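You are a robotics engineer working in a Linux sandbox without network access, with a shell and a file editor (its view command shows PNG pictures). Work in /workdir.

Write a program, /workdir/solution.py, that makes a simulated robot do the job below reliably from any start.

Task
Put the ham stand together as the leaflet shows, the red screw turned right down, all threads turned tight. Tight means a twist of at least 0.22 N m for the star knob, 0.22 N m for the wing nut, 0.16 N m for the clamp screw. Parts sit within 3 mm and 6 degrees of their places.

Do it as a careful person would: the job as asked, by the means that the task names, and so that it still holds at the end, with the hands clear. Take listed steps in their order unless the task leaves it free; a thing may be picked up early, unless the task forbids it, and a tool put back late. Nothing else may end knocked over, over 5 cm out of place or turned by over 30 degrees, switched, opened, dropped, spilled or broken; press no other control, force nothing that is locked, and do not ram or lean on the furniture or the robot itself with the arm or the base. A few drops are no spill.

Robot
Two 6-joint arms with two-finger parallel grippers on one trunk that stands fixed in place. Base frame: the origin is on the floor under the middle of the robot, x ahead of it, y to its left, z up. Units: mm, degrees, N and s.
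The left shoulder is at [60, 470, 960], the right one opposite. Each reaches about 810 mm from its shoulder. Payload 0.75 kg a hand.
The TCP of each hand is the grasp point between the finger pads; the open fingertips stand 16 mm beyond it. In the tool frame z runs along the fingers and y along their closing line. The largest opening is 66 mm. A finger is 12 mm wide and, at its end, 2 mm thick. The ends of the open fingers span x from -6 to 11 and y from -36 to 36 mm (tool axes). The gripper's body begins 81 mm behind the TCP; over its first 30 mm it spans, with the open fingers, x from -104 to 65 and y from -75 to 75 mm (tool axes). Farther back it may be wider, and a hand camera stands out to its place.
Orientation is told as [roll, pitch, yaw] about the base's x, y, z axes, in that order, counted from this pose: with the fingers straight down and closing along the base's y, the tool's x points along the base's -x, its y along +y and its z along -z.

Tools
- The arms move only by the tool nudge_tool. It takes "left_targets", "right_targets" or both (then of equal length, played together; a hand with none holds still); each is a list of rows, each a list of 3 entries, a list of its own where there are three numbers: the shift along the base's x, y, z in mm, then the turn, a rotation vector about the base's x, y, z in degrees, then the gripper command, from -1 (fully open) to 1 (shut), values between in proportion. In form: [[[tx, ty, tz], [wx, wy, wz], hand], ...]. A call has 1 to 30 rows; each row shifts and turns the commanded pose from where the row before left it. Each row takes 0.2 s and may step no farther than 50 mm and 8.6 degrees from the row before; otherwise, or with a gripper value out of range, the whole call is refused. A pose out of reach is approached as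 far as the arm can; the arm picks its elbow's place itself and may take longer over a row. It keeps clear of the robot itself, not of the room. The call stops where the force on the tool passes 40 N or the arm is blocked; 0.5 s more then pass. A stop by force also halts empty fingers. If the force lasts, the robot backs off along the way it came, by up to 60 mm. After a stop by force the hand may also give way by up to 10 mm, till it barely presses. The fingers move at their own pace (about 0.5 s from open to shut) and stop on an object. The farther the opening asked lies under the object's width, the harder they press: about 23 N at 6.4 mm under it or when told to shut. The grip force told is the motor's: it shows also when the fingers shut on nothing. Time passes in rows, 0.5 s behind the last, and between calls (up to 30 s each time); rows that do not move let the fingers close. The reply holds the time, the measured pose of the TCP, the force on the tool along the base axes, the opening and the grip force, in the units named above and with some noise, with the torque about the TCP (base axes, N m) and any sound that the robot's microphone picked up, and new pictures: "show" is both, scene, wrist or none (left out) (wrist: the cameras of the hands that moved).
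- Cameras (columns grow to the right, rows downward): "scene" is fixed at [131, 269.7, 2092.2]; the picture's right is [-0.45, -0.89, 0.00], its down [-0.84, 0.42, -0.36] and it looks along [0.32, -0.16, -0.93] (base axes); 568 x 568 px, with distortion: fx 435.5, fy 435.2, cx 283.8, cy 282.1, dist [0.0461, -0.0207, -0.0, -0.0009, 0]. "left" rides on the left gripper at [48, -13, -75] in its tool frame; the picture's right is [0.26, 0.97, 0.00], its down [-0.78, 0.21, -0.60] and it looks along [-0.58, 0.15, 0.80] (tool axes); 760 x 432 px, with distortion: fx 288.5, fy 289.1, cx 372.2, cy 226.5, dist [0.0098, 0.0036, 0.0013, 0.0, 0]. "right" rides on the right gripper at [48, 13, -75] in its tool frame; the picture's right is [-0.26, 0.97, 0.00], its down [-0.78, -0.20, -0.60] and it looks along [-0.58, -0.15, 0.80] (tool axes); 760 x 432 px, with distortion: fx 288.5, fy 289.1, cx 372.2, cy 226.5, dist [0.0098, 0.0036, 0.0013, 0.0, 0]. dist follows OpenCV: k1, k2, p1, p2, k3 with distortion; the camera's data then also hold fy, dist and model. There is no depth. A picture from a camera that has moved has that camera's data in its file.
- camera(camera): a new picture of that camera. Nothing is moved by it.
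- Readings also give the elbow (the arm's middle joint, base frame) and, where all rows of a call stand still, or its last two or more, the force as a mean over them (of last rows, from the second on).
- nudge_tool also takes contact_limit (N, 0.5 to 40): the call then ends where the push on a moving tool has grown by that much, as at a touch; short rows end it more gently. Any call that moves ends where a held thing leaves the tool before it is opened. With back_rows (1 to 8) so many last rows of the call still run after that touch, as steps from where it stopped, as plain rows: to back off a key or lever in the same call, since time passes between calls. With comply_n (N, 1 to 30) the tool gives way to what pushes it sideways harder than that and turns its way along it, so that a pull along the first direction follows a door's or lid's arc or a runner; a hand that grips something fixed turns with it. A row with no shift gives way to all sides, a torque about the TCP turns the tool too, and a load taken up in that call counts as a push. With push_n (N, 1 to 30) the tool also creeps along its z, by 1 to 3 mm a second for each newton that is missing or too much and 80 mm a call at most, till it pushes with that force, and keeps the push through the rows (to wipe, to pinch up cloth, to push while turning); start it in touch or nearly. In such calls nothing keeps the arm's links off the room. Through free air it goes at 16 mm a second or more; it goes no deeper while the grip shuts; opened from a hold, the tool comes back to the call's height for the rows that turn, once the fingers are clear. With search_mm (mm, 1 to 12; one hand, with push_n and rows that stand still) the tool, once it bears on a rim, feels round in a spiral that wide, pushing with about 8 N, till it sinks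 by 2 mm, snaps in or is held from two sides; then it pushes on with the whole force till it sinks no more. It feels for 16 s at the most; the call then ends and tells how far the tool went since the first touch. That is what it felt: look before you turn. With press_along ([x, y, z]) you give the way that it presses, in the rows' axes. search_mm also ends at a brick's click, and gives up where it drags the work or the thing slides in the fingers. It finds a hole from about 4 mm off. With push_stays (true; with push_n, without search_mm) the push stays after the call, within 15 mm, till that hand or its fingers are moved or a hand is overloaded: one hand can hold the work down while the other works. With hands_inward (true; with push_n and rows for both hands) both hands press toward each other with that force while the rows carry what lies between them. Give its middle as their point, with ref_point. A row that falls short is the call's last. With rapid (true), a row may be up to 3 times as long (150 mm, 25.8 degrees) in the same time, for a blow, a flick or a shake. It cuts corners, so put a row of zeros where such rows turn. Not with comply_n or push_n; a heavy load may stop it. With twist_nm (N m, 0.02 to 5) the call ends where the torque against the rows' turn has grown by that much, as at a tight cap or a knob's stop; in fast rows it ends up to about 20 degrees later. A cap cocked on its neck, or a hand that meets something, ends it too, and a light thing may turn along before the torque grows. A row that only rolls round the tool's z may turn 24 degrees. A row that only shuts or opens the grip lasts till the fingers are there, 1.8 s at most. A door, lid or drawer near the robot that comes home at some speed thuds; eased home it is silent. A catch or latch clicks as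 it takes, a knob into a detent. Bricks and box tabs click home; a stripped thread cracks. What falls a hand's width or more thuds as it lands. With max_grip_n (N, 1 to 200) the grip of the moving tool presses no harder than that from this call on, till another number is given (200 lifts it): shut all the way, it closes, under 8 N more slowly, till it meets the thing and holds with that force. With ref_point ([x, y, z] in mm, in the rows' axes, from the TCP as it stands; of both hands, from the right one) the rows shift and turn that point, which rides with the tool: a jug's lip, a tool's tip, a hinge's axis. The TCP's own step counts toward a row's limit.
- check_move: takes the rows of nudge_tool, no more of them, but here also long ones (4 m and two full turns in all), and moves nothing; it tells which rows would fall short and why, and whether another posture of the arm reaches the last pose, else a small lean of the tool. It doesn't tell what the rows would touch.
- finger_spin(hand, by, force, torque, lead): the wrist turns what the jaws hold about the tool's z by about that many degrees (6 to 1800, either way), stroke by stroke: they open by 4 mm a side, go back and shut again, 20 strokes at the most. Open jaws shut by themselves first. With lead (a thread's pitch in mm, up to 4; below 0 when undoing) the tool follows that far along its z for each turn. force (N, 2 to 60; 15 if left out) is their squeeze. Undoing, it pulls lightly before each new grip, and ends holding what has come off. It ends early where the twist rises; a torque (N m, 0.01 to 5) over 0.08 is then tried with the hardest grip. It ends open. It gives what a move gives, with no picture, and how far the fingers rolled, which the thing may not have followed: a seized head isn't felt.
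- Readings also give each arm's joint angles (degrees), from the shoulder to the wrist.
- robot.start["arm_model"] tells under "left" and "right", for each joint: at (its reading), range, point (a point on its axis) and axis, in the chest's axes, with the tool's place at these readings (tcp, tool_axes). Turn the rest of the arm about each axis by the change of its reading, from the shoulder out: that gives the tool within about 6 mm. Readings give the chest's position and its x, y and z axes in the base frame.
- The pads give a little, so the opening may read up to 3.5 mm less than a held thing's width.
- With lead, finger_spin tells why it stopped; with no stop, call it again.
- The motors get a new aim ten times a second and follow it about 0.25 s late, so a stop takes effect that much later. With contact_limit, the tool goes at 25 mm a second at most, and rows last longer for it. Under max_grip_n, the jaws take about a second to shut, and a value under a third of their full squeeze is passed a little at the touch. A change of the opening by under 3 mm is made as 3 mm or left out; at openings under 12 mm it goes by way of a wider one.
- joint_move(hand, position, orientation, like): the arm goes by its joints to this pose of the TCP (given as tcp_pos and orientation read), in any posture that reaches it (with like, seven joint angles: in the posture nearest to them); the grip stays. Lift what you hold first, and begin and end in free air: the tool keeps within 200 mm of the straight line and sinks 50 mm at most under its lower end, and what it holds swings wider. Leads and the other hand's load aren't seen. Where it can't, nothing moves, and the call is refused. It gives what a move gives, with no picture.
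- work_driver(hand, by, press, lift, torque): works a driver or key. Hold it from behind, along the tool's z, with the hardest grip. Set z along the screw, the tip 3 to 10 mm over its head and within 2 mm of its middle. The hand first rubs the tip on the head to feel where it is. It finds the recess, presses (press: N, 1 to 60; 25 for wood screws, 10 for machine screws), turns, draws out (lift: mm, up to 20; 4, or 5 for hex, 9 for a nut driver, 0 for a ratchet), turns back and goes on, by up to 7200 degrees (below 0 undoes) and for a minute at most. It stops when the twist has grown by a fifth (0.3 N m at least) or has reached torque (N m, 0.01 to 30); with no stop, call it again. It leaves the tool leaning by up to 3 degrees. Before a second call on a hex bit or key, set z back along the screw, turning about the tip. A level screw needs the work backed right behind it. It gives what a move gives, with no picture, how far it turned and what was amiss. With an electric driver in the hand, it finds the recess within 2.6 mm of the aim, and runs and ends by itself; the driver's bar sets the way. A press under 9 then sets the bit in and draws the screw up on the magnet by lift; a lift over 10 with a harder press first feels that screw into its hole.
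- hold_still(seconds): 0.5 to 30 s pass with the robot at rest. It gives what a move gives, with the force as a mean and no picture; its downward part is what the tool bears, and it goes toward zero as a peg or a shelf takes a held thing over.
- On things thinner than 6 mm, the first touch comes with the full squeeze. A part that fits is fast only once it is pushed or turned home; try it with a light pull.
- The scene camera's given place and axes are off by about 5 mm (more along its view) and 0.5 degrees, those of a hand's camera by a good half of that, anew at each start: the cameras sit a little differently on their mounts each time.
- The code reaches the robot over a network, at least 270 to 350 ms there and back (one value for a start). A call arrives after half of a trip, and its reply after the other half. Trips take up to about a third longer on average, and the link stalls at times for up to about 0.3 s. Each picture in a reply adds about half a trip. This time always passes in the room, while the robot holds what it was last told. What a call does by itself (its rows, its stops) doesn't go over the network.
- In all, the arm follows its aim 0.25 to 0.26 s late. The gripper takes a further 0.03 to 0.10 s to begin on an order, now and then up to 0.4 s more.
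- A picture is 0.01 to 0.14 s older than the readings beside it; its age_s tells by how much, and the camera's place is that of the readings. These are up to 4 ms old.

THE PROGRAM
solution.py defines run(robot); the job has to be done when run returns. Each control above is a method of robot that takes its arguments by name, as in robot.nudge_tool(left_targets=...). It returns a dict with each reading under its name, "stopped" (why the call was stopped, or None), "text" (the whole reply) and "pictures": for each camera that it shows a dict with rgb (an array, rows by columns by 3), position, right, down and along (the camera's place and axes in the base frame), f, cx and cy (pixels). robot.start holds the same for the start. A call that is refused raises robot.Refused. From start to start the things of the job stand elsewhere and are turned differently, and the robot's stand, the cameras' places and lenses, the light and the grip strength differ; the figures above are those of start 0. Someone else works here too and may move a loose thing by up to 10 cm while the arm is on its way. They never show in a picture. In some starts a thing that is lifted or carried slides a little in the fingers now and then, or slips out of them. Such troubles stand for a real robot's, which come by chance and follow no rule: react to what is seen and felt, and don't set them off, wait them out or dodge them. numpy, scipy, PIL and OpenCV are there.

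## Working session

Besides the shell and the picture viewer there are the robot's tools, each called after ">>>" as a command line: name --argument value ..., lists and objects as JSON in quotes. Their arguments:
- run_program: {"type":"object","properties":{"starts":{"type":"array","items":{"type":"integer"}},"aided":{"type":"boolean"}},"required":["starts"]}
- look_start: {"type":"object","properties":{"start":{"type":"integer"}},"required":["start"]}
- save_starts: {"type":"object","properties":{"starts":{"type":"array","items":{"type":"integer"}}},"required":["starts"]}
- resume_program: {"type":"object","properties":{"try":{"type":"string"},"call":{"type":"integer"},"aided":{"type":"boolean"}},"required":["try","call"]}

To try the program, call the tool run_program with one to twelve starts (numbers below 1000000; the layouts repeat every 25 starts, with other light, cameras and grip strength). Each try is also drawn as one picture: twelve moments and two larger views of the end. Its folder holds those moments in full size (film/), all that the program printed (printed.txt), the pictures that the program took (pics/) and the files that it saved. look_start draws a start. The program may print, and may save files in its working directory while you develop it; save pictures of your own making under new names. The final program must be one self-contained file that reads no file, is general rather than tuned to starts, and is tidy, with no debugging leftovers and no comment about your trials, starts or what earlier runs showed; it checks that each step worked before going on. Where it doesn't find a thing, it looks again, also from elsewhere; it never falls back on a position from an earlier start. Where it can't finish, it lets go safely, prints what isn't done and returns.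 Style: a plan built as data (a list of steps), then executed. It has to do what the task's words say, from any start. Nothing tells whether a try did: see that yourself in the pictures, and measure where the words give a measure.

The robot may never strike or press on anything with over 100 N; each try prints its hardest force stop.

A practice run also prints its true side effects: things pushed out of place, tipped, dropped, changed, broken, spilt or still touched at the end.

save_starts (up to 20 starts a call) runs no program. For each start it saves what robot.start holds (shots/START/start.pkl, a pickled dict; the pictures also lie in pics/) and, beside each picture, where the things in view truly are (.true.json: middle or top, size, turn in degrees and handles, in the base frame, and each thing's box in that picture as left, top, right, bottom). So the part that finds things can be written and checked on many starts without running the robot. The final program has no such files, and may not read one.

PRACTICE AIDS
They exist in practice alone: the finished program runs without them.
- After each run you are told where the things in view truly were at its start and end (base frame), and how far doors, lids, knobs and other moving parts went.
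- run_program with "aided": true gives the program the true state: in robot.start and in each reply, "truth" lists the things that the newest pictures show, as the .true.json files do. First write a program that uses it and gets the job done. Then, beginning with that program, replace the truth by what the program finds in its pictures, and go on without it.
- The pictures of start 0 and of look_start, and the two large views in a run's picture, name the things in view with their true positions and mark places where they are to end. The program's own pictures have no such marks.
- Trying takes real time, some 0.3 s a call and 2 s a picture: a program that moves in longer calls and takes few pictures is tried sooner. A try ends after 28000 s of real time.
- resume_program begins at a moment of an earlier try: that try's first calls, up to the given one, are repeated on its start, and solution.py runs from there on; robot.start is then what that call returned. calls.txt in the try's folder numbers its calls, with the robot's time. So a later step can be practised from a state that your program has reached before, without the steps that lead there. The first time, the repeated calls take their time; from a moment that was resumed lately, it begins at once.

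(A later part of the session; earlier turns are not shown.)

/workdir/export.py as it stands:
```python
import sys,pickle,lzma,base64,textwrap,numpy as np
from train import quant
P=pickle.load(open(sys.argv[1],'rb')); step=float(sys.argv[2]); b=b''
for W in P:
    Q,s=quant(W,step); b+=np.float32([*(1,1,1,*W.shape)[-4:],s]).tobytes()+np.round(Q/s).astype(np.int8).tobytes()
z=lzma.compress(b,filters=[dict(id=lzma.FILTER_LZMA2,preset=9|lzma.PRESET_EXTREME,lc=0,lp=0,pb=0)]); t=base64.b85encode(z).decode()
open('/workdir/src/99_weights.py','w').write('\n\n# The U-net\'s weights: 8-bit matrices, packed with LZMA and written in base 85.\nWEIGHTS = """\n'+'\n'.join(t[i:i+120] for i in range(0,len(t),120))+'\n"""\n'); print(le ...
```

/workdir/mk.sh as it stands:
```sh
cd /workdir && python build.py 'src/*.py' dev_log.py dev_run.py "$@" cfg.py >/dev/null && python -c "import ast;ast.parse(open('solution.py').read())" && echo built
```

```bash
cd /workdir; pkill -f train.py; cp net4.pkl.ema net4a.ema; cp net4.pkl net4a.pkl; python export.py net4a.ema 0.1; cat > cfg.py <<'E'
GO_ON=True; CAP=700
def STEPS(s): return range(7) if s%2==0 else range(7,18)
E
sh mk.sh; sed -n 20,75p dev_run.py | cut -c1-260
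```

```text
207071 179560
built
            if name=='camera': s.truth=r.get('truth',[])
            odd={a:r[a] for a in r if 'reach' in a or 'sound' in a or 'hear' in a}
            if r.get('stopped') and 'twist_nm' not in k or odd: log('   !',r.get('stopped'),odd,sys._getframe(3).f_code.co_name,sys._getframe(4).f_code.co_name)
            s.log.append((s.n,name,k,{a:b for a,b in r.items() if a not in('pictures','truth')})); return r
        return f
def spy(cls,name):
    def deco(g):
        f=getattr(cls,name); setattr(cls,name,lambda s,*a,**k:g(f,s,*a,**k))
    return deco
@spy(Arm,'look')
def _(f,a,*w):
    v=LASTVIEW[0]=f(a,*w); fr=sys._getframe(2); tag='<'.join(x.name for x in traceback.extract_stack()[::-1] if x.name not in('_','<lambda>'))[:70]; v.no=len(SHOTS)
    cv2.imwrite('v%03d.jpg'%v.no,v.rgb[...,::-1],[cv2.IMWRITE_JPEG_QUALITY,96]); h=JOB.held
    SHOTS.append(dict(no=v.no,n=SPY.n,tag=tag,step=CUR[0],side=a.side,joints=v.joints,opening=v.opening,pose=v.pose,mount=a.mount,pic=dict(f=v.focus[0],fy=v.focus[1],cx=v.centre[0],cy=v.centre[1],dist=v.dist),truth=SPY.truth,
        parts=[(p.kind,p.pose,p.seated,id(p)) for p in JOB.parts],held=h and (id(h.part),h.hold,dict(h.pinch.__dict__)),board=JOB.board,scenery=JOB.scenery,fits=[]))
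    return v
@spy(Bench,'spot')
def _(f,s,kinds,views):
    for v in views: SHOTS[v.no].update(pose=v.pose,mount=v.arm.mount)
    n=len(s.parts); f(s,kinds,views); SPY.truth=[t for v in views for t in SHOTS[v.no]['truth']]
    bad=[(p.kind,p.centre.round(),terr(p)) for p in s.parts[n:] if min([norm(t['centre']-WB-p.centre) for t in SPY.truth if KIND.get(t['name'])==p.kind]+[99])>4 or len(kinds)==1]
    log('spot',len(views),'views; odd',bad if SPY.truth else [(p.kind,p.centre.round()) for p in s.parts[n:] if len(kinds)==1],'missing',[k for k in KIT if s.missing(k)])
LASTFIT=[None]
_judge=judge
def judge(*a,**k): r=_judge(*a,**k); LASTFIT[0]=r[0]; return r
def lf(): return '%.2f/%.2f'%(LASTFIT[0].share,LASTFIT[0].overlap) if LASTFIT[0] else ''
@spy(Bench,'locate')
def _(f,s,p,views):
    old=p.pose; ok=False
    try: f(s,p,views); ok=True
    finally:
        if views: SHOTS[views[-1].no]['fits'].append((p.kind,p.pose,ok)); log('  locate v%d'%views[-1].no,ok,'moved %.1f'%displacement(p.kind,old,p.pose),lf(),terr(p))
@spy(Job,'confirm')
def _(f,s,step):
    p=step.part; r=f(s,step); log('  confirm v%d'%(len(SHOTS)-1),r,lf(),pv(inverse(s.seat(step))@LASTFIT[0].pose),terr(p)); return r
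@spy(Job,'approach')
def _(f,s,p,*a):
    k=f(s,p,*a); log('  pick',k.arm.side,'at',p.centre.round(),'cost %.1f'%k.cost,'pinch',[i for i,x in enumerate(PINCHES[p.kind]) if x is k.grasp.pinch][0],'tilt %.0f'%angle(k.tool[:3,2],-EZ),'hold',pv(k.grasp.hold)); return k
@spy(Held,'check')
def _(f,h,*a):
    old=h.hold; n=len(SHOTS)
    try: return f(h,*a)
    finally:
        SHOTS[n]['fits'].append((h.part.kind,h.part.pose,'held')); d=inverse(h.hold)@old
        log('  hold v%d'%n,'open %.1f/%.1f'%(h.arm.opening,h.pinch.width),'shift(tool)',(apply(inverse(h.hold),h.part.shape.middle)-apply(inverse(old),h.part.shape.middle)).round(1),turn_vector(d).round(0),lf(),terr(h.part))
LASTVIEW=[None]
@spy(Job,'fit_seat')
def _(f,s,*a): f(s,*a); log('  board',s.board[:3,3].round(1),'yaw %.2f'%turn_vector(s.board)[2],*([pv(s.host(a[0]).part.pose)] if s.host(a[0]) else []))
@spy(Held,'touch_down')
def _(f,s,d): log('  put down',pv(d.pose),'fall',d.fall,'cost %.1f'%d.cost); f(s,d)
@spy(Held,'enter')
def _(f,s,step,seat,*a):
    n=SPY.n; r=f(s,step,seat,*a); log('  enter',r,'calls',SPY.n-n,'tilt %.0f'%angle(s.arm.tool[:3,2],-EZ),'off',pv(inverse(shifted(seat,step.depth*EZ))@s.pose),'F',s.arm.force); return r
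@spy(Job,'let_go')
def _(f,s,*a,**k): log('  let go at',pv(s.held.pose),'F',s.held.arm.force); return f(s,*a,**k)
@spy(Thread,'tighten')
```

>>> run_program --starts '[8,9,10,11,12,13]' --aided true

```text
start 8: the program crashed; ended at 1527 s after 734 calls; force stops 0; side effects: none; picture: runs/016_start8/film.png
truly, at the start (base frame, mm): column foot ring middle [408.0, 270.0, 913.0], turned -90.0 degrees; turned column middle [626.0, 359.0, 940.0], turned -56.0 degrees; spacer sleeve middle [631.0, 283.0, 915.0], turned 132.0 degrees; steady pin middle [543.0, -270.0, 946.0], turned -90.0 degrees; column foot ring middle [607.0, 489.0, 905.0], turned 104.0 degrees; turned column middle [666.0, 99.0, 940.0], turned 91.0 degrees; spacer sleeve middle [430.0, 497.0, 923.0], turned -103.0 degrees; steady pin middle [543.0, -325.0, 946.0], turned -90.0 degrees; notched yoke middle [476.0, 305.0, 922.0], turned -90.0 degrees; clamp bar middle [476.0, 470.0, 921.0], turned -90.0 degrees; cradle foot middle [471.0, -310.0, 929.0], turned -90.0 degrees; ham cradle middle [516.0, -501.0, 936.0], turned 116.0 degrees; drip dish middle [376.0, -433.0, 917.0], turned 85.0 degrees; star knob middle [548.0, 539.0, 921.0], turned 131.0 degrees; wing nut middle [356.0, -332.0, 908.0], turned 145.0 degrees; star knob middle [486.0, 579.0, 913.0], turned -62.0 degrees
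truly, at the end (base frame, mm): column foot ring middle [407.0, 269.0, 913.0], turned -90.0 degrees; turned column middle [626.0, 359.0, 940.0], turned -56.0 degrees; spacer sleeve middle [631.0, 283.0, 915.0], turned 132.0 degrees; steady pin middle [542.0, -271.0, 946.0], turned -90.0 degrees; column foot ring middle [607.0, 489.0, 905.0], turned 104.0 degrees; turned column middle [666.0, 99.0, 940.0], turned 91.0 degrees; spacer sleeve middle [430.0, 496.0, 923.0], turned -103.0 degrees; steady pin middle [542.0, -326.0, 946.0], turned -90.0 degrees; notched yoke middle [475.0, 304.0, 922.0], turned -90.0 degrees; clamp bar middle [476.0, 469.0, 921.0], turned -90.0 degrees; cradle foot middle [470.0, -145.0, 947.0], turned 180.0 degrees; ham cradle middle [515.0, -502.0, 936.0], turned 116.0 degrees; drip dish middle [375.0, -434.0, 917.0], turned 85.0 degrees; star knob middle [548.0, 538.0, 921.0], turned 131.0 degrees; wing nut middle [427.0, -146.0, 951.0], turned 106.0 degrees; star knob middle [486.0, 579.0, 913.0], turned -62.0 degrees
[484 992] FAILED GiveUp('DEV time cap')  ['run', 'do', 'tighten', 'watch', 'look', 'f']
[524 1072]    ! near wing nut: a pin beside it seems to have been moved
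Traceback (most recent call last):
  File "solution.py", line 3847, in run
    checkpoint(left)
    ~~~~~~~~~~^^^^^^
  File "solution.py", line 3830, in checkpoint
    pickle.dump((st,left,SPY.n),open('ck_%.1f.pkl'%SPY.clock,'wb')); save(); log('CHECKPOINT next',left[:1],'cpu %.0f mem %d'%(time.process_time(),resource.getrusage(0).ru_maxrss/1000))
    ~~~~~~~~~~~^^^^^^^^^^^^^^^^^^^^^^^^^^^^^^^^^^^^^^^^^^^^^^^^^^^^
_pickle.PicklingError: Can't pickle <class '<run_path>.Part'>: import of module '<run_path>' failed

start 9: the program crashed; ended at 4162 s after 1926 calls; force stops 1, the hardest at 46 N; side effects: none; picture: runs/016_start9/film.png
truly, at the start (base frame, mm): column foot ring middle [571.0, 381.0, 905.0], turned 148.0 degrees; turned column middle [552.0, 544.0, 940.0], turned -42.0 degrees; spacer sleeve middle [501.0, 516.0, 923.0], turned -50.0 degrees; steady pin middle [493.0, -270.0, 946.0], turned -90.0 degrees; column foot ring middle [326.0, 238.0, 913.0], turned -110.0 degrees; turned column middle [480.0, 303.0, 948.0], turned 147.0 degrees; spacer sleeve middle [296.0, 541.0, 915.0], turned 131.0 degrees; steady pin middle [493.0, -325.0, 946.0], turned -90.0 degrees; notched yoke middle [426.0, 305.0, 922.0], turned -90.0 degrees; clamp bar middle [503.0, 426.0, 914.0], turned 125.0 degrees; cradle foot middle [421.0, -310.0, 929.0], turned -90.0 degrees; ham cradle middle [560.0, -555.0, 928.0], turned -180.0 degrees; drip dish middle [352.0, -488.0, 917.0], turned 44.0 degrees; star knob middle [367.0, 340.0, 921.0], turned 45.0 degrees; wing nut middle [360.0, -224.0, 916.0], turned -171.0 degrees; star knob middle [331.0, 471.0, 921.0], turned -117.0 degrees
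truly, at the end (base frame, mm): column foot ring middle [375.0, 149.0, 939.0], turned -112.0 degrees; turned column middle [375.0, 150.0, 984.0], turned -69.0 degrees; spacer sleeve middle [469.0, 153.0, 1068.0], turned 177.0 degrees; steady pin middle [492.0, -270.0, 946.0], turned -90.0 degrees; column foot ring middle [469.0, 150.0, 939.0], turned 149.0 degrees; turned column middle [469.0, 151.0, 983.0], turned 140.0 degrees; spacer sleeve middle [469.0, 152.0, 1038.0], turned -124.0 degrees; steady pin middle [492.0, -325.0, 946.0], turned -90.0 degrees; notched yoke middle [413.0, -86.0, 953.0], turned -157.0 degrees; clamp bar middle [417.0, -96.0, 960.0], turned 106.0 degrees; cradle foot middle [420.0, -310.0, 929.0], turned -90.0 degrees; ham cradle middle [560.0, -555.0, 928.0], turned -180.0 degrees; drip dish middle [352.0, -488.0, 917.0], turned 44.0 degrees; star knob middle [470.0, 153.0, 1107.0], turned -55.0 degrees; wing nut middle [360.0, -224.0, 916.0], turned -171.0 degrees; star knob middle [374.0, 153.0, 1107.0], turned -45.0 degrees
, another exception occurred:

Traceback (most recent call last):
  File "solution.py", line 3842, in run
    try: job.do(step)
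         ~~~~~~^^^^^^
  File "solution.py", line 1947, in do
    self.held = self.held or self.take(step.part, planner)
                             ~~~~~~~~~^^^^^^^^^^^^^^^^^^^^
  File "solution.py", line 2063, in take
    held.check(holds[1:])
    ~~~~~~~~~~^^^^^^^^^^^
  File "solution.py", line 3764, in <lambda>
    f=getattr(cls,name); setattr(cls,name,lambda s,*a,**k:g(f,s,*a,**k))
                                                          ~^^^^^^^^^^^^
  File "solution.py", line 3800, in _
    SHOTS[n]['fits'].append((h.part.kind,h.part.pose,'held')); d=inverse(h.hold)@old
    ~~~~~^^^
IndexError: list index out of range
 ['run', 'do', 'take']
[1426 2939]    ! None {'left hand out of reach, approached as far as the arm can': "row 1 (row 1: the arm can't take that pose from this posture; short by 0.0 mm and 3.0 degrees)"} withdraw let_go
[1635 3523]    ! None {'heard': 'thud'} withdraw let_go
[1647 3563]    ! red clamp screw: the part is not where it was
[1712 3683]    ! None {'heard': 'thud'} withdraw let_go
[1721 3701]    ! red clamp screw: the part is not where it was
[1755 3796]    ! red clamp screw: a bar beside it seems to have been moved
[1794 3882]    ! None {'heard': 'thud'} withdraw let_go
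[1803 3901]    ! red clamp screw: the part is not where it was
[1840 3978]    ! None {'heard': 'thud'} withdraw let_go
[1849 3995]    ! red clamp screw: the part is not where it was
[1905 4105]    ! None {'heard': 'thud'} withdraw let_go
[1914 4123]    ! red clamp screw: the part is not where it was
[1923 4152] FAILED GiveUp('DEV time cap')  ['run', 'do', 'take', 'approach', 'looks_at', 'look_at', 'look', 'f']
Traceback (most recent call last):
  File "solution.py", line 3847, in run
    checkpoint(left)
    ~~~~~~~~~~^^^^^^
  File "solution.py", line 3830, in checkpoint
    pickle.dump((st,left,SPY.n),open('ck_%.1f.pkl'%SPY.clock,'wb')); save(); log('CHECKPOINT next',left[:1],'cpu %.0f mem %d'%(time.process_time(),resource.getrusage(0).ru_maxrss/1000))
    ~~~~~~~~~~~^^^^^^^^^^^^^^^^^^^^^^^^^^^^^^^^^^^^^^^^^^^^^^^^^^^^
_pickle.PicklingError: Can't pickle <class '<run_path>.Part'>: import of module '<run_path>' failed

start 10: the program crashed; ended at 1705 s after 845 calls; force stops 0; side effects: none; picture: runs/016_start10/film.png
truly, at the start (base frame, mm): column foot ring middle [374.0, 413.0, 913.0], turned -17.0 degrees; turned column middle [613.0, 390.0, 940.0], turned -137.0 degrees; spacer sleeve middle [563.0, 430.0, 923.0], turned -114.0 degrees; steady pin middle [543.0, -170.0, 946.0], turned -90.0 degrees; column foot ring middle [618.0, 555.0, 905.0], turned 129.0 degrees; turned column middle [495.0, 620.0, 948.0], turned -30.0 degrees; spacer sleeve middle [574.0, 323.0, 923.0], turned 112.0 degrees; steady pin middle [543.0, -225.0, 946.0], turned -90.0 degrees; notched yoke middle [476.0, 405.0, 922.0], turned -90.0 degrees; clamp bar middle [350.0, 531.0, 910.0], turned -90.0 degrees; cradle foot middle [471.0, -210.0, 929.0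], turned -90.0 degrees; ham cradle middle [641.0, -398.0, 928.0], turned -76.0 degrees; drip dish middle [436.0, -438.0, 917.0], turned -58.0 degrees; star knob middle [409.0, 613.0, 921.0], turned 142.0 degrees; wing nut middle [352.0, -219.0, 908.0], turned -93.0 degrees; star knob middle [576.0, 625.0, 921.0], turned -130.0 degrees
truly, at the end (base frame, mm): column foot ring middle [378.0, 413.0, 913.0], turned -16.0 degrees; turned column middle [613.0, 390.0, 940.0], turned -137.0 degrees; spacer sleeve middle [567.0, 432.0, 923.0], turned -113.0 degrees; steady pin middle [555.0, -168.0, 946.0], turned -90.0 degrees; column foot ring middle [618.0, 555.0, 905.0], turned 129.0 degrees; turned column middle [496.0, 621.0, 948.0], turned -29.0 degrees; spacer sleeve middle [579.0, 325.0, 923.0], turned 113.0 degrees; steady pin middle [556.0, -223.0, 946.0], turned -90.0 degrees; notched yoke middle [480.0, 406.0, 922.0], turned -89.0 degrees; clamp bar middle [348.0, 531.0, 906.0], turned -90.0 degrees; cradle foot middle [483.0, -44.0, 947.0], turned -179.0 degrees; ham cradle middle [641.0, -398.0, 928.0], turned -76.0 degrees; drip dish middle [453.0, -437.0, 917.0], turned -57.0 degrees; star knob middle [410.0, 613.0, 921.0], turned 143.0 degrees; wing nut middle [383.0, -73.0, 918.0], turned 76.0 degrees; star knob middle [577.0, 628.0, 921.0], turned -129.0 degrees
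[453 867]    ! far wing nut: it is not to be seen on its thread
[489 943]    ! far wing nut: there is no way to take hold of the part
[529 1030] FAILED GiveUp('DEV time cap')  ['run', 'do', 'take', 'approach', 'looks_at', 'look_at', 'look', 'f']
[618 1214]    ! near wing nut: a pin beside it seems to have been moved
[624 1226]    ! near wing nut: there is no way to take hold of the part
[634 1259]    ! near wing nut: a nut beside it seems to have been moved
[739 1449]    ! near wing nut: the part is not where it was
[777 1548]    ! near wing nut: there is no way to take hold of the part
[783 1562]    ! near wing nut: there is no way to take hold of the part
[789 1576]    ! near wing nut: there is no way to take hold of the part
[795 1589]    ! near wing nut: there is no way to take hold of the part
[801 1602]    ! near wing nut: there is no way to take hold of the part
[807 1616]    ! near wing nut: there is no way to take hold of the part
[813 1629]    ! near wing nut: there is no way to take hold of the part
[819 1642]    ! near wing nut: there is no way to take hold of the part
[825 1655]    ! near wing nut: there is no way to take hold of the part
[831 1668]    ! near wing nut: there is no way to take hold of the part
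[837 1681]    ! near wing nut: there is no way to take hold of the part
[843 1695]    ! near wing nut: there is no way to take hold of the part
[843 1695] FAILED GiveUp('too many tries')  ['run', 'do']
Traceback (most recent call last):
  File "solution.py", line 3847, in run
    checkpoint(left)
    ~~~~~~~~~~^^^^^^
  File "solution.py", line 3830, in checkpoint
    pickle.dump((st,left,SPY.n),open('ck_%.1f.pkl'%SPY.clock,'wb')); save(); log('CHECKPOINT next',left[:1],'cpu %.0f mem %d'%(time.process_time(),resource.getrusage(0).ru_maxrss/1000))
    ~~~~~~~~~~~^^^^^^^^^^^^^^^^^^^^^^^^^^^^^^^^^^^^^^^^^^^^^^^^^^^^
_pickle.PicklingError: Can't pickle <class '<run_path>.Part'>: import of module '<run_path>' failed

start 11: the program ran to its end; ended at 2171 s after 903 calls; force stops 0; side effects: none; picture: runs/016_start11/film.png
truly, at the start (base frame, mm): column foot ring middle [344.0, 375.0, 913.0], turned 9.0 degrees; turned column middle [505.0, 193.0, 940.0], turned 162.0 degrees; spacer sleeve middle [294.0, 649.0, 923.0], turned -104.0 degrees; steady pin middle [443.0, -170.0, 946.0], turned -90.0 degrees; column foot ring middle [275.0, 489.0, 913.0], turned -164.0 degrees; turned column middle [524.0, 316.0, 914.0], turned -55.0 degrees; spacer sleeve middle [264.0, 330.0, 923.0], turned 27.0 degrees; steady pin middle [443.0, -225.0, 946.0], turned -90.0 degrees; notched yoke middle [504.0, 432.0, 917.0], turned 85.0 degrees; clamp bar middle [512.0, 591.0, 906.0], turned -102.0 degrees; cradle foot middle [363.0, -145.0, 922.0], turned 6.0 degrees; ham cradle middle [391.0, -336.0, 936.0], turned -43.0 degrees; drip dish middle [341.0, -449.0, 917.0], turned -178.0 degrees; star knob middle [424.0, 358.0, 921.0], turned -156.0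 degrees; wing nut middle [255.0, -141.0, 908.0], turned 167.0 degrees; star knob middle [427.0, 639.0, 921.0], turned -67.0 degrees
truly, at the end (base frame, mm): column foot ring middle [323.0, 256.0, 938.0], turned 23.0 degrees; turned column middle [420.0, 256.0, 983.0], turned -167.0 degrees; spacer sleeve middle [323.0, 256.0, 1066.0], turned 39.0 degrees; steady pin middle [443.0, -170.0, 946.0], turned -90.0 degrees; column foot ring middle [419.0, 257.0, 938.0], turned 157.0 degrees; turned column middle [324.0, 255.0, 983.0], turned -4.0 degrees; steady pin middle [443.0, -225.0, 946.0], turned -90.0 degrees; notched yoke middle [372.0, 256.0, 1037.0], turned 0.0 degrees; clamp bar middle [371.0, 256.0, 1087.0], turned 180.0 degrees; cradle foot middle [363.0, -145.0, 922.0], turned 6.0 degrees; ham cradle middle [391.0, -336.0, 936.0], turned -43.0 degrees; drip dish middle [341.0, -449.0, 917.0], turned -178.0 degrees; star knob middle [324.0, 256.0, 1106.0], turned -22.0 degrees; wing nut middle [254.0, -141.0, 908.0], turned 167.0 degrees; star knob middle [420.0, 256.0, 1106.0], turned -131.0 degrees; wing nut middle [574.0, -361.0, 908.0], turned 57.0 degrees
[318 713]    ! near spacer sleeve: the part is not where it was
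[331 753]    ! near spacer sleeve: the part is not where it was
[344 790]    ! near spacer sleeve: the part is not where it was
[357 830]    ! near spacer sleeve: the part is not where it was
[370 868]    ! near spacer sleeve: the part is not where it was
[383 906]    ! near spacer sleeve: the part is not where it was
[446 1037]    ! clamp bar: the fingers have missed their hold
[463 1074]    ! clamp bar: the fingers have missed their hold
[480 1107]    ! clamp bar: the fingers have missed their hold
[497 1136]    ! clamp bar: the fingers have missed their hold

start 12: the program ran to its end; ended at 3208 s after 1542 calls; force stops 0; side effects: ham pin2 on the floor; ham cradle on the floor; picture: runs/016_start12/film.png
truly, at the start (base frame, mm): column foot ring middle [417.0, 244.0, 913.0], turned -142.0 degrees; turned column middle [627.0, 389.0, 923.0], turned -122.0 degrees; spacer sleeve middle [417.0, 462.0, 923.0], turned -10.0 degrees; steady pin middle [543.0, -270.0, 946.0], turned -90.0 degrees; column foot ring middle [399.0, 572.0, 905.0], turned 65.0 degrees; turned column middle [475.0, 413.0, 948.0], turned -98.0 degrees; spacer sleeve middle [571.0, 434.0, 923.0], turned -10.0 degrees; steady pin middle [543.0, -325.0, 946.0], turned -90.0 degrees; notched yoke middle [570.0, 239.0, 922.0], turned -4.0 degrees; clamp bar middle [570.0, 548.0, 914.0], turned -143.0 degrees; cradle foot middle [471.0, -310.0, 929.0], turned -90.0 degrees; ham cradle middle [537.0, -446.0, 936.0], turned 9.0 degrees; drip dish middle [433.0, -475.0, 917.0], turned -90.0 degrees; star knob middle [368.0, 359.0, 921.0], turned -116.0 degrees; wing nut middle [356.0, -341.0, 908.0], turned 76.0 degrees; star knob middle [638.0, 309.0, 913.0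], turned 107.0 degrees
truly, at the end (base frame, mm): column foot ring middle [416.0, 244.0, 913.0], turned -142.0 degrees; turned column middle [627.0, 389.0, 923.0], turned -122.0 degrees; spacer sleeve middle [416.0, 462.0, 923.0], turned -11.0 degrees; steady pin middle [403.0, -384.0, 914.0], turned 151.0 degrees; column foot ring middle [399.0, 572.0, 905.0], turned 65.0 degrees; turned column middle [474.0, 413.0, 948.0], turned -98.0 degrees; spacer sleeve middle [570.0, 434.0, 923.0], turned -10.0 degrees; notched yoke middle [569.0, 239.0, 922.0], turned -5.0 degrees; clamp bar middle [570.0, 548.0, 914.0], turned -143.0 degrees; cradle foot middle [472.0, -146.0, 947.0], turned 180.0 degrees; drip dish middle [471.0, 34.0, 937.0], turned -90.0 degrees; star knob middle [367.0, 359.0, 921.0], turned -116.0 degrees; wing nut middle [516.0, -146.0, 951.0], turned -12.0 degrees; star knob middle [638.0, 309.0, 913.0], turned 107.0 degrees; wing nut middle [428.0, -146.0, 951.0], turned -43.0 degrees; clamp screw middle [397.0, -240.0, 921.0], turned -108.0 degrees
[427 962]    ! stopped in row 14 (right hand): the held thing left the tool; the commanded pose is now the measured one {} travel go
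[427 962]    ! near wing nut: stopped in row 14 (right hand): the held thing left the tool; the commanded pose is now the measured one
[428 962]    ! near wing nut: the part has slipped out of the fingers
[668 1474]    ! cradle in its foot: the part is not where it was
[777 1662]    ! cradle in its foot: the part is not where it was
[990 2028]    ! None {'heard': 'thud'} travel go
[991 2028]    ! cradle in its foot: the part is not where it was
[1007 2066] FAILED GiveUp('DEV time cap')  ['run', 'do', 'next_part', 'search', 'sweep', 'look', 'f']
[1172 2382]    ! far steady pin: the part is not where it was
[1215 2460]    ! None {'heard': 'thud'} slide touch_down
[1220 2467]    ! far steady pin: the part is not where it was
[1337 2734]    ! far steady pin: the part is not where it was
[1427 2942] FAILED GiveUp('DEV time cap')  ['run', 'do', 'next_part', 'search', 'sweep', 'look', 'f']
[1539 3196] FAILED GiveUp('the part is nowhere to be seen')  ['run', 'do', 'next_part']

start 13: the program ran to its end; ended at 2038 s after 945 calls; force stops 0; side effects: none; picture: runs/016_start13/film.png
truly, at the start (base frame, mm): column foot ring middle [449.0, 194.0, 913.0], turned 21.0 degrees; turned column middle [632.0, 206.0, 948.0], turned 34.0 degrees; spacer sleeve middle [504.0, 357.0, 923.0], turned -138.0 degrees; steady pin middle [593.0, -320.0, 946.0], turned -90.0 degrees; column foot ring middle [465.0, 487.0, 913.0], turned 116.0 degrees; turned column middle [670.0, 286.0, 940.0], turned -155.0 degrees; spacer sleeve middle [643.0, 130.0, 915.0], turned -34.0 degrees; steady pin middle [593.0, -375.0, 946.0], turned -90.0 degrees; notched yoke middle [526.0, 255.0, 922.0], turned -90.0 degrees; clamp bar middle [608.0, 496.0, 914.0], turned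 150.0 degrees; cradle foot middle [521.0, -360.0, 929.0], turned -90.0 degrees; ham cradle middle [674.0, -595.0, 919.0], turned -128.0 degrees; drip dish middle [496.0, -572.0, 917.0], turned 28.0 degrees; star knob middle [414.0, 346.0, 921.0], turned 122.0 degrees; wing nut middle [635.0, -404.0, 910.0], turned -76.0 degrees; star knob middle [474.0, 297.0, 921.0], turned -77.0 degrees
truly, at the end (base frame, mm): column foot ring middle [476.0, 105.0, 938.0], turned 24.0 degrees; turned column middle [475.0, 105.0, 983.0], turned 20.0 degrees; spacer sleeve middle [571.0, 105.0, 1066.0], turned -127.0 degrees; steady pin middle [593.0, -320.0, 946.0], turned -90.0 degrees; steady pin middle [593.0, -375.0, 946.0], turned -90.0 degrees; notched yoke middle [524.0, 105.0, 1037.0], turned -1.0 degrees; clamp bar middle [524.0, 105.0, 1087.0], turned 0.0 degrees; cradle foot middle [521.0, -360.0, 929.0], turned -90.0 degrees; ham cradle middle [674.0, -595.0, 919.0], turned -128.0 degrees; drip dish middle [496.0, -572.0, 917.0], turned 28.0 degrees; star knob middle [572.0, 105.0, 1106.0], turned 96.0 degrees; wing nut middle [636.0, -404.0, 909.0], turned -76.0 degrees; star knob middle [476.0, 105.0, 1106.0], turned -30.0 degrees; wing nut middle [420.0, -396.0, 916.0], turned -17.0 degrees; clamp screw middle [524.0, 105.0, 1098.0], turned 14.0 degrees; small drawer front middle [508.0, 677.0, 912.0], turned -93.0 degrees
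[103 275]    ! far foot ring: the part is not where it was
[400 837]    ! stopped in row 20 (left hand): the held thing left the tool; the commanded pose is now the measured one {} travel go
[400 837]    ! clamp bar: stopped in row 20 (left hand): the held thing left the tool; the commanded pose is now the measured one
[401 837]    ! clamp bar: the part has slipped out of the fingers
[875 1916]    ! red clamp screw: there is no room to turn it
[879 1923]    ! red clamp screw: there is no room to turn it
[883 1930]    ! red clamp screw: there is no room to turn it
[887 1936]    ! red clamp screw: there is no room to turn it
[891 1942]    ! red clamp screw: there is no room to turn it
[895 1949]    ! red clamp screw: there is no room to turn it
[899 1955]    ! red clamp screw: there is no room to turn it
[903 1962]    ! red clamp screw: there is no room to turn it
[907 1968]    ! red clamp screw: there is no room to turn it
[911 1975]    ! red clamp screw: there is no room to turn it
[915 1982]    ! red clamp screw: there is no room to turn it
[919 1989]    ! red clamp screw: there is no room to turn it
[923 1996]    ! red clamp screw: there is no room to turn it
[927 2002]    ! red clamp screw: there is no room to turn it
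[931 2009]    ! red clamp screw: there is no room to turn it
[935 2016]    ! red clamp screw: there is no room to turn it
[939 2023]    ! red clamp screw: there is no room to turn it
[943 2029]    ! red clamp screw: there is no room to turn it
[943 2029] FAILED GiveUp('too many tries')  ['run', 'do']
```

```bash
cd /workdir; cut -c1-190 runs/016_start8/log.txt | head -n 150
```

```text
[83 205] spot 24 views; odd [('dish', array([ -96., -429.,   21.]), 'truth-1.0-4.3-4.4 tilt 0/11'), ('cradle', array([  40., -497.,   42.]), 'truth+3.3-3.9-5.8 tilt 0/2'), ('screw', array([ 
[84 208] CHECKPOINT next [0] cpu 39 mem 325
[84 208] STEP 0 cradle foot on the studs
[88 214]   board [ 0.2  0.7 -0.4] yaw -0.09
[90 219]   locate v41 True moved 1.0 0.99/0.91 truth+0.4-0.1+0.5 tilt 0/0
[93 231]   locate v42 True moved 0.6 0.94/0.95 truth+0.6-0.1+0.4 tilt 0/0
[93 231]   pick right at [  -3. -310.   29.] cost 0.2 pinch 0 tilt 38 hold (-1.7 0.0 26.3|0 142 0)
[104 245]   hold v43 open 23.5/24.0 shift(tool) [-0.1 -0.2  0.7] [-0.  0. -0.] 0.97/0.80 truth+0.2-1.0+0.6 tilt 1/1
[106 251]   hold v44 open 23.5/24.0 shift(tool) [-0.  -0.   0.7] [-0. -0.  0.] 0.74/0.62 truth+0.1-0.1+0.6 tilt 0/0
[106 251]   board [-0.2  0.5 -0.4] yaw 0.00
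[116 264]   enter True calls 10 tilt 39 off (-0.5 0.3 -5.7|-1 -1 0) F [ 0.  -0.4  0. ]
[118 266]   hold v45 open 23.5/24.0 shift(tool) [-0.  -0.  -0.2] [ 0.  1. -0.] 0.76/0.88 truth-0.4-0.6+1.0 tilt 0/1
[118 266]   let go at (-0.8 -144.5 33.0|-0 1 -0) F [-0.3  0.2  0.5]
[125 278]   confirm v47 True 0.82/0.94 (-1.2 0.2 -1.0|0 -0 0) truth-0.9+0.4+0.3 tilt 0/0
[126 280] CHECKPOINT next [1] cpu 43 mem 325
[126 280] STEP 1 far wing nut
[130 287]   board [-0.  -0.1 -0.5] yaw -0.04
[132 299]   locate v50 True moved 2.6 0.71/0.67 truth+6.5-112.2-0.9 tilt 89/90
[135 309]   locate v51 True moved 1.6 0.74/0.76 truth+6.7-111.1-0.2 tilt 89/90
[135 309]   pick right at [-124. -221.    8.] cost 18.0 pinch 1 tilt 0 hold (2.5 14.5 5.0|-0 127 -127)
[146 323]   hold v52 open 9.6/10.0 shift(tool) [ 0.4 -0.2 -0.2] [ 0.  0. -0.] 0.87/0.85 truth+7.4-112.4-29.0 tilt 89/90
[148 329]   hold v53 open 9.6/10.0 shift(tool) [0.2 0.  0.1] [ 0. -0.  0.] 0.69/0.82 truth-117.3-278.5-63.4 tilt 89/30
[148 329]   put down (-4.9 -55.0 37.0|23 24 88) fall 10.00 cost 67.2
[150 333]   let go at (-4.0 -57.2 47.1|23 24 88) F [ 0.4 -0.9  0.8]
[155 345]   locate v54 True moved 30.1 0.80/0.80 truth-131.1-272.9-32.7 tilt 89/118
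[157 352]   locate v55 True moved 6.5 0.75/0.81 truth-133.6-272.9-31.9 tilt 89/118
[160 362]   locate v56 True moved 1.1 0.71/0.79 truth-133.3-272.9-31.7 tilt 89/119
[160 362]   pick right at [ 16. -59.  40.] cost 20.6 pinch 1 tilt 51 hold (-7.1 15.6 5.0|-42 101 -101)
[172 377]   hold v57 open 9.6/10.0 shift(tool) [0. 0. 0.] [0. 0. 0.] 0.51/0.58 truth-132.3-273.1-60.3 tilt 89/120
[174 384]   hold v58 open 9.3/10.0 shift(tool) [0.1 0.1 0.2] [ 0. -1.  0.] 0.58/0.56 truth-47.1-57.6-34.1 tilt 89/32
[174 384]   put down (-74.1 -270.8 13.2|25 21 19) fall 0.00 cost 16.8
[176 388]   let go at (-73.2 -269.0 12.2|25 20 20) F [-1.8 -2.3  3.4]
[181 397]   locate v59 True moved 3.4 0.69/0.79 truth-44.1-63.9-10.3 tilt 89/3
[183 402]   locate v60 True moved 1.9 0.57/0.75 truth-44.9-63.2-9.8 tilt 89/0
[183 402]   pick right at [ -72. -269.   18.] cost 6.9 pinch 0 tilt 8 hold (4.1 0.0 18.6|-0 -173 -0)
[192 414]   hold v61 open 14.8/16.0 shift(tool) [-0.3 -0.2 -0.3] [-0. -0.  0.] 0.82/0.79 truth-46.9-64.0-38.3 tilt 89/0
[194 423]   hold v62 open 14.8/16.0 shift(tool) [ 0.2 -0.   0.1] [ 0. -0.  0.] 0.74/0.80 truth-42.2-61.5-33.0 tilt 89/0
[194 423]   put down (-75.0 -270.0 8.0|-0 -0 -100) fall 3.00 cost 15.0
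[196 427]   let go at (-75.4 -269.7 11.0|0 0 -100) F [0.3 0.4 2.2]
[201 435]   locate v63 True moved 3.6 0.13/0.24 truth-43.1-62.1-7.7 tilt 89/7
[204 445]   locate v64 True moved 3.6 0.50/0.62 truth-43.3-63.6-9.9 tilt 89/0
[204 445]   pick right at [ -74. -268.   18.] cost 6.9 pinch 0 tilt 7 hold (4.1 0.0 18.6|-0 -173 -0)
[216 460]   hold v65 open 14.8/16.0 shift(tool) [ 0.4 -0.2 -0.2] [-0. -0. -0.] 0.83/0.82 truth-43.5-63.0-39.1 tilt 89/1
[218 466]   hold v66 open 14.8/16.0 shift(tool) [-0.1  0.1 -0.1] [-0.  0. -0.] 0.70/0.75 truth-159.2-188.0-78.1 tilt 89/0
[218 466]   board [-0.9 -0.1 -0.5] yaw 0.13
[225 476]   enter True calls 7 tilt 7 off (0.5 -0.3 -3.5|-0 -0 0) F [6.3 5.2 3.9]
[226 476]   hold v67 open 15.1/16.0 shift(tool) [0.2 0.1 0.1] [0. 0. 0.] 0.60/0.75 truth-160.1-187.1-50.6 tilt 89/1
[227 480]   let go at (43.3 -144.8 48.6|-1 -1 139) F [-4.7 -3.8 -3.9]
[234 491]   confirm v69 True 0.85/0.84 (-0.4 -0.1 7.8|-0 0 139) truth-160.4-187.0-49.9 tilt 89/0
[234 491]   turning right tilt 12 400.00 75 h 7.8
[237 498]   thread v70 z 7.8->7.8 yaw 139->137 0.51/0.70 truth-160.4-187.0-50.0 tilt 89/0
[238 502]   stroke 1 400->325 False open 38.60 M [ 0.18 -0.15  0.08] F [-4.9 -5.1 -3.6]
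[240 505]   thread v71 z 7.6->7.3 yaw 63->52 0.39/0.64 truth-160.4-187.0-49.4 tilt 89/0
[241 510]   stroke 2 400->326 False open 14.20 M [ 0.06 -0.17  0.07] F [-6.3 -5.5  0.5]
[243 512]   thread v72 z 7.0->7.1 yaw -22->-9 0.58/0.76 truth-160.4-187.0-49.3 tilt 89/0
[246 518]   stroke 3 376->325 False open 14.20 M [ 0.13 -0.02  0.1 ] F [-5.6 -6.4  0.3]
[248 521]   thread v73 z 6.9->6.8 yaw -59->-58 0.42/0.62 truth-160.4-187.0-49.0 tilt 89/0
[249 525]   stroke 4 400->325 False open 38.90 M [ 0.28 -0.2   0.09] F [-8.4 -7.2 -0.2]
[251 528]   thread v74 z 6.6->6.0 yaw -133->-136 0.50/0.74 truth-160.4-187.0-48.2 tilt 89/0
[254 535]   stroke 5 400->325 False open 14.80 M [0.01 0.   0.1 ] F [-6.9 -6.2  0.2]
[256 537]   thread v75 z 5.7->6.7 yaw 149->155 0.56/0.73 truth-160.4-187.0-48.9 tilt 89/0
[258 541]   stroke 6 359->326 False open 14.20 M [ 0.01 -0.07  0.11] F [-6.  -5.5 -0.3]
[260 544]   thread v76 z 6.6->5.9 yaw 121->122 0.51/0.64 truth-160.4-187.0-48.0 tilt 89/0
[261 549]   stroke 7 400->326 False open 38.60 M [ 0.11 -0.1   0.1 ] F [-5.4 -5.1 -0.4]
[263 552]   thread v77 z 5.6->5.6 yaw 47->44 0.52/0.75 truth-160.4-187.0-47.8 tilt 89/0
[264 556]   stroke 8 400->326 False open 14.20 M [ 0.06 -0.09  0.09] F [-4.5 -4.8  0.2]
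[266 559]   thread v78 z 5.3->5.9 yaw -31->-13 0.60/0.77 truth-160.4-187.0-48.0 tilt 89/0
[275 571]   stroke 9 371->325 False open 13.90 M [0.04 0.02 0.11] F [-8.4 -6.5  0. ]
[277 575]   thread v79 z 5.7->5.5 yaw -59->-58 0.49/0.59 truth-160.4-187.0-47.7 tilt 89/0
[280 581]   stroke 10 400->325 False open 38.60 M [-0.01 -0.01  0.1 ] F [-8.2 -7.1  0.6]
[282 584]   thread v80 z 5.2->5.2 yaw -133->-133 0.54/0.72 truth-160.4-187.0-47.4 tilt 89/0
[287 593]   stroke 11 400->325 False open 14.20 M [ 0.11 -0.07  0.14] F [-6.9 -5.8 -0.2]
[289 595]   thread v81 z 4.9->5.1 yaw 152->167 0.67/0.75 truth-160.4-187.0-47.2 tilt 89/0
[291 600]   stroke 12 372->326 False open 13.90 M [0.1  0.03 0.08] F [-6.5 -6.1  0.8]
[293 604]   thread v82 z 4.9->5.2 yaw 121->122 0.53/0.64 truth-160.4-187.0-47.4 tilt 89/0
[295 609]   stroke 13 400->325 False open 38.60 M [ 0.32 -0.2   0.1 ] F [-7.7 -7.   0.3]
[297 612]   thread v83 z 5.0->4.4 yaw 47->43 0.57/0.72 truth-160.4-187.0-46.5 tilt 89/0
[299 618]   stroke 14 400->326 False open 14.80 M [ 0.06 -0.02  0.09] F [-5.7 -5.2 -0.1]
[301 620]   thread v84 z 4.1->3.8 yaw -32->-24 0.52/0.74 truth-160.4-187.0-45.9 tilt 89/0
[303 624]   stroke 15 361->326 False open 14.20 M [ 0.08 -0.02  0.12] F [-6.9 -5.8 -1. ]
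[305 627]   thread v85 z 3.6->3.7 yaw -59->-61 0.57/0.69 truth-160.4-187.0-45.9 tilt 89/0
[306 632]   stroke 16 400->326 False open 38.60 M [ 0.22 -0.17  0.09] F [-7.4 -6.3 -0.5]
[308 635]   thread v86 z 3.4->3.5 yaw -135->-136 0.55/0.73 truth-160.4-187.0-45.7 tilt 89/0
[309 639]   stroke 17 400->325 False open 14.80 M [0.08 0.02 0.11] F [-4.1 -3.4 -0.4]
[311 641]   thread v87 z 3.3->3.4 yaw 150->156 0.58/0.74 truth-160.4-187.0-45.6 tilt 89/0
[313 646]   stroke 18 360->326 False open 13.90 M [ 0.1  -0.08  0.13] F [-5.9 -4.4 -0.6]
[315 649]   thread v88 z 3.3->3.8 yaw 121->123 0.49/0.66 truth-160.4-187.0-45.9 tilt 89/0
[319 657]   stroke 19 400->325 False open 38.90 M [ 0.11 -0.05  0.1 ] F [-9.8 -6.8  0.4]
[321 660]   thread v89 z 3.5->2.4 yaw 49->46 0.55/0.72 truth-160.4-187.0-44.6 tilt 89/0
[323 665]   stroke 20 400->325 False open 14.20 M [ 0.06 -0.01  0.12] F [-7.9 -7.5  0.2]
[325 668]   thread v90 z 2.1->2.3 yaw -29->-13 0.54/0.74 truth-160.4-187.0-44.5 tilt 89/0
[327 672]   stroke 21 371->326 False open 14.20 M [-0.07  0.05  0.09] F [-3.9 -4.   0.2]
[329 676]   thread v91 z 2.2->2.8 yaw -58->-60 0.43/0.59 truth-160.4-187.0-45.0 tilt 89/0
[330 680]   stroke 22 400->326 False open 38.60 M [0.01 0.01 0.12] F [-3.4 -4.1 -0.3]
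[332 683]   thread v92 z 2.5->1.6 yaw -134->-134 0.44/0.67 truth-160.4-187.0-43.8 tilt 89/0
[333 687]   stroke 23 400->326 False open 14.20 M [ 0.08 -0.03  0.11] F [-7.7 -6.7  0.2]
[335 690]   thread v93 z 1.3->1.7 yaw 152->166 0.39/0.71 truth-160.4-187.0-43.8 tilt 89/0
[344 702]   stroke 24 371->326 False open 14.20 M [ 0.14 -0.07  0.07] F [-6.7 -6.5 -0.6]
[346 706]   thread v94 z 1.5->1.5 yaw 121->121 0.25/0.58 truth-160.4-187.0-43.7 tilt 89/0
[348 711]   stroke 25 400->325 False open 38.60 M [ 0.03 -0.04  0.12] F [-5.7 -4.4 -0.6]
[350 714]   thread v95 z 1.2->1.3 yaw 46->45 0.38/0.67 truth-160.4-187.0-43.5 tilt 89/0
[351 718]   stroke 26 400->326 False open 14.20 M [ 0.03 -0.03  0.1 ] F [-5.7 -4.9 -0.2]
[353 720]   thread v96 z 1.0->1.8 yaw -29->-14 0.41/0.68 truth-160.4-187.0-43.9 tilt 89/0
[356 726]   stroke 27 370->325 False open 13.90 M [-0.07  0.17  0.06] F [-2.9 -3.5 -0.2]
[358 730]   thread v97 z 1.6->1.6 yaw -59->-59 0.31/0.53 truth-160.4-187.0-43.8 tilt 89/0
[362 737]   stroke 28 400->325 False open 38.60 M [0.08 0.04 0.1 ] F [-6.8 -5.8 -0.3]
[364 740]   thread v98 z 1.4->0.9 yaw -134->-133 0.42/0.68 truth-160.4-187.0-43.1 tilt 89/0
[366 745]   stroke 29 400->325 False open 14.20 M [-0.05  0.06  0.1 ] F [-5.7 -5.3  0. ]
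[368 748]   thread v99 z 0.7->0.5 yaw 152->166 0.39/0.59 truth-160.4-187.0-42.7 tilt 89/0
[371 754]   stroke 30 370->325 False open 14.20 M [ 0.08 -0.06  0.08] F [-8.3 -7.6 -0.6]
[373 757]   thread v100 z 0.4->0.4 yaw 121->121 0.33/0.56 truth-160.4-187.0-42.6 tilt 90/0
[375 762]   stroke 31 400->326 False open 38.60 M [ 0.31 -0.19  0.1 ] F [-6.6 -6.1  0. ]
[377 766]   thread v101 z 0.1->0.1 yaw 47->47 0.43/0.51 truth-160.4-187.0-42.3 tilt 90/0
[378 770]   stroke 32 400->326 False open 14.20 M [ 0.07 -0.05  0.14] F [-7.4 -6.8 -0.2]
[380 772]   thread v102 z 0.0->0.2 yaw -28->-13 0.50/0.61 truth-160.4-187.0-42.3 tilt 90/0
[383 778]   stroke 33 372->325 False open 14.20 M [-0.05  0.07  0.08] F [-2.3 -3.   0.7]
[385 782]   thread v103 z 0.0->0.0 yaw -59->-62 0.40/0.57 truth-160.4-187.0-42.2 tilt 90/0
[387 787]   stroke 34 399->325 False open 38.60 M [ 0.3  -0.15  0.12] F [-7.3 -6.6 -0.1]
[389 790]   thread v104 z 0.0->0.0 yaw -136->-135 0.50/0.56 truth-160.4-187.0-42.2 tilt 90/0
[390 794]   stroke 35 400->326 False open 14.20 M [ 0.02 -0.02  0.3 ] F [-5.2 -4.7 -0.3]
[392 797]   thread v105 z 0.0->0.0 yaw 151->171 0.45/0.59 truth-160.4-187.0-42.2 tilt 90/0
[395 804]   stroke 36 376->326 False open 14.20 M [-0.04  0.07  0.34] F [-5.2 -5.2 -0.2]
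[397 808]   thread v106 z 0.0->0.0 yaw 121->173 0.40/0.56 truth-160.4-187.0-42.2 tilt 90/0
[399 814]   stroke 37 378->325 False open 14.20 M [-0.06  0.19  0.1 ] F [-2.5 -2.7  4.1]
[401 817]   thread v107 z 0.0->0.0 yaw 120->120 0.27/0.50 truth-160.4-187.0-42.2 tilt 90/0
[403 823]   stroke 38 400->326 False open 14.20 M [ 0.13 -0.06  0.3 ] F [-6.  -5.3 -1.3]
[405 827]   thread v108 z 0.0->0.0 yaw 46->46 0.36/0.53 truth-160.4-187.0-42.2 tilt 90/0
[408 834]   stroke 39 400->326 False open 14.20 M [-0.02  0.02  0.25] F [-5.1 -5.4  0.1]
[410 836]   thread v109 z 0.0->0.0 yaw -28->-7 0.44/0.61 truth-160.4-187.0-42.2 tilt 90/0
[413 844]   stroke 40 378->326 False open 14.20 M [ 0.09 -0.03  0.29] F [-6.  -5.4 -0.1]
[415 848]   thread v110 z 0.0->0.0 yaw -59->-59 0.29/0.51 truth-160.4-187.0-42.2 tilt 90/0
[417 854]   stroke 41 400->326 False open 14.20 M [0.04 0.01 0.29] F [-6.  -6.8 -0.7]
[419 858]   thread v111 z 0.0->0.0 yaw -133->-133 0.33/0.56 truth-160.4-187.0-42.2 tilt 90/0
[421 864]   stroke 42 400->325 False open 14.20 M [ 0.07 -0.03  0.26] F [-5.7 -6.5 -0.2]
[423 866]   thread v112 z 0.0->0.0 yaw 152->152 0.33/0.54 truth-160.4-187.0-42.2 tilt 89/0
[428 873]   stroke 43 357->325 False open 14.20 M [-0.02 -0.02  0.27] F [-5.5 -6.4  0.2]
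[430 876]   thread v113 z 0.0->0.0 yaw 121->121 0.36/0.52 truth-160.4-187.0-42.2 tilt 89/0
[434 885]   stroke 44 400->326 False open 14.20 M [-0.02  0.06  0.3 ] F [-6.1 -5.3  0.3]
[436 888]   thread v114 z 0.0->0.0 yaw 47->174 0.42/0.57 truth-160.4-187.0-42.2 tilt 89/0
[439 896]   stroke 45 378->326 False open 14.20 M [0.01 0.01 0.36] F [-4.8 -6.4 -0.3]
[441 900]   thread v115 z 0.0->0.0 yaw 122->122 0.31/0.53 truth-160.4-187.0-42.2 tilt 89/0
[442 905]   stroke 46 400->326 False open 14.20 M [ 0.06 -0.04  0.31] F [-7.2 -6.1 -0.1]
[444 908]   thread v116 z 0.0->0.0 yaw 48->174 0.45/0.57 truth-160.4-187.0-42.2 tilt 89/0
[446 914]   stroke 47 379->325 False open 14.20 M [ 0.06 -0.03  0.39] F [-5.1 -4.3 -0.9]
[448 917]   thread v117 z 0.0->0.0 yaw 121->173 0.41/0.57 truth-160.4-187.0-42.2 tilt 89/0
[450 923]   stroke 48 378->325 False open 14.20 M [ 0.03 -0.03  0.35] F [-3.9 -6.2 -0.6]
[452 926]   thread v118 z 0.0->0.0 yaw 121->121 0.30/0.49 truth-160.4-187.0-42.2 tilt 89/0
[454 932]   stroke 49 400->326 False open 14.20 M [0.03 0.02 0.33] F [-5.1 -7.3  0.5]
[456 937]   thread v119 z 0.0->0.0 yaw 46->46 0.37/0.56 truth-160.4-187.0-42.2 tilt 89/0
[459 944]   stroke 50 400->326 False open 14.20 M [0.05 0.02 0.4 ] F [-8.1 -7.8 -0.1]
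```

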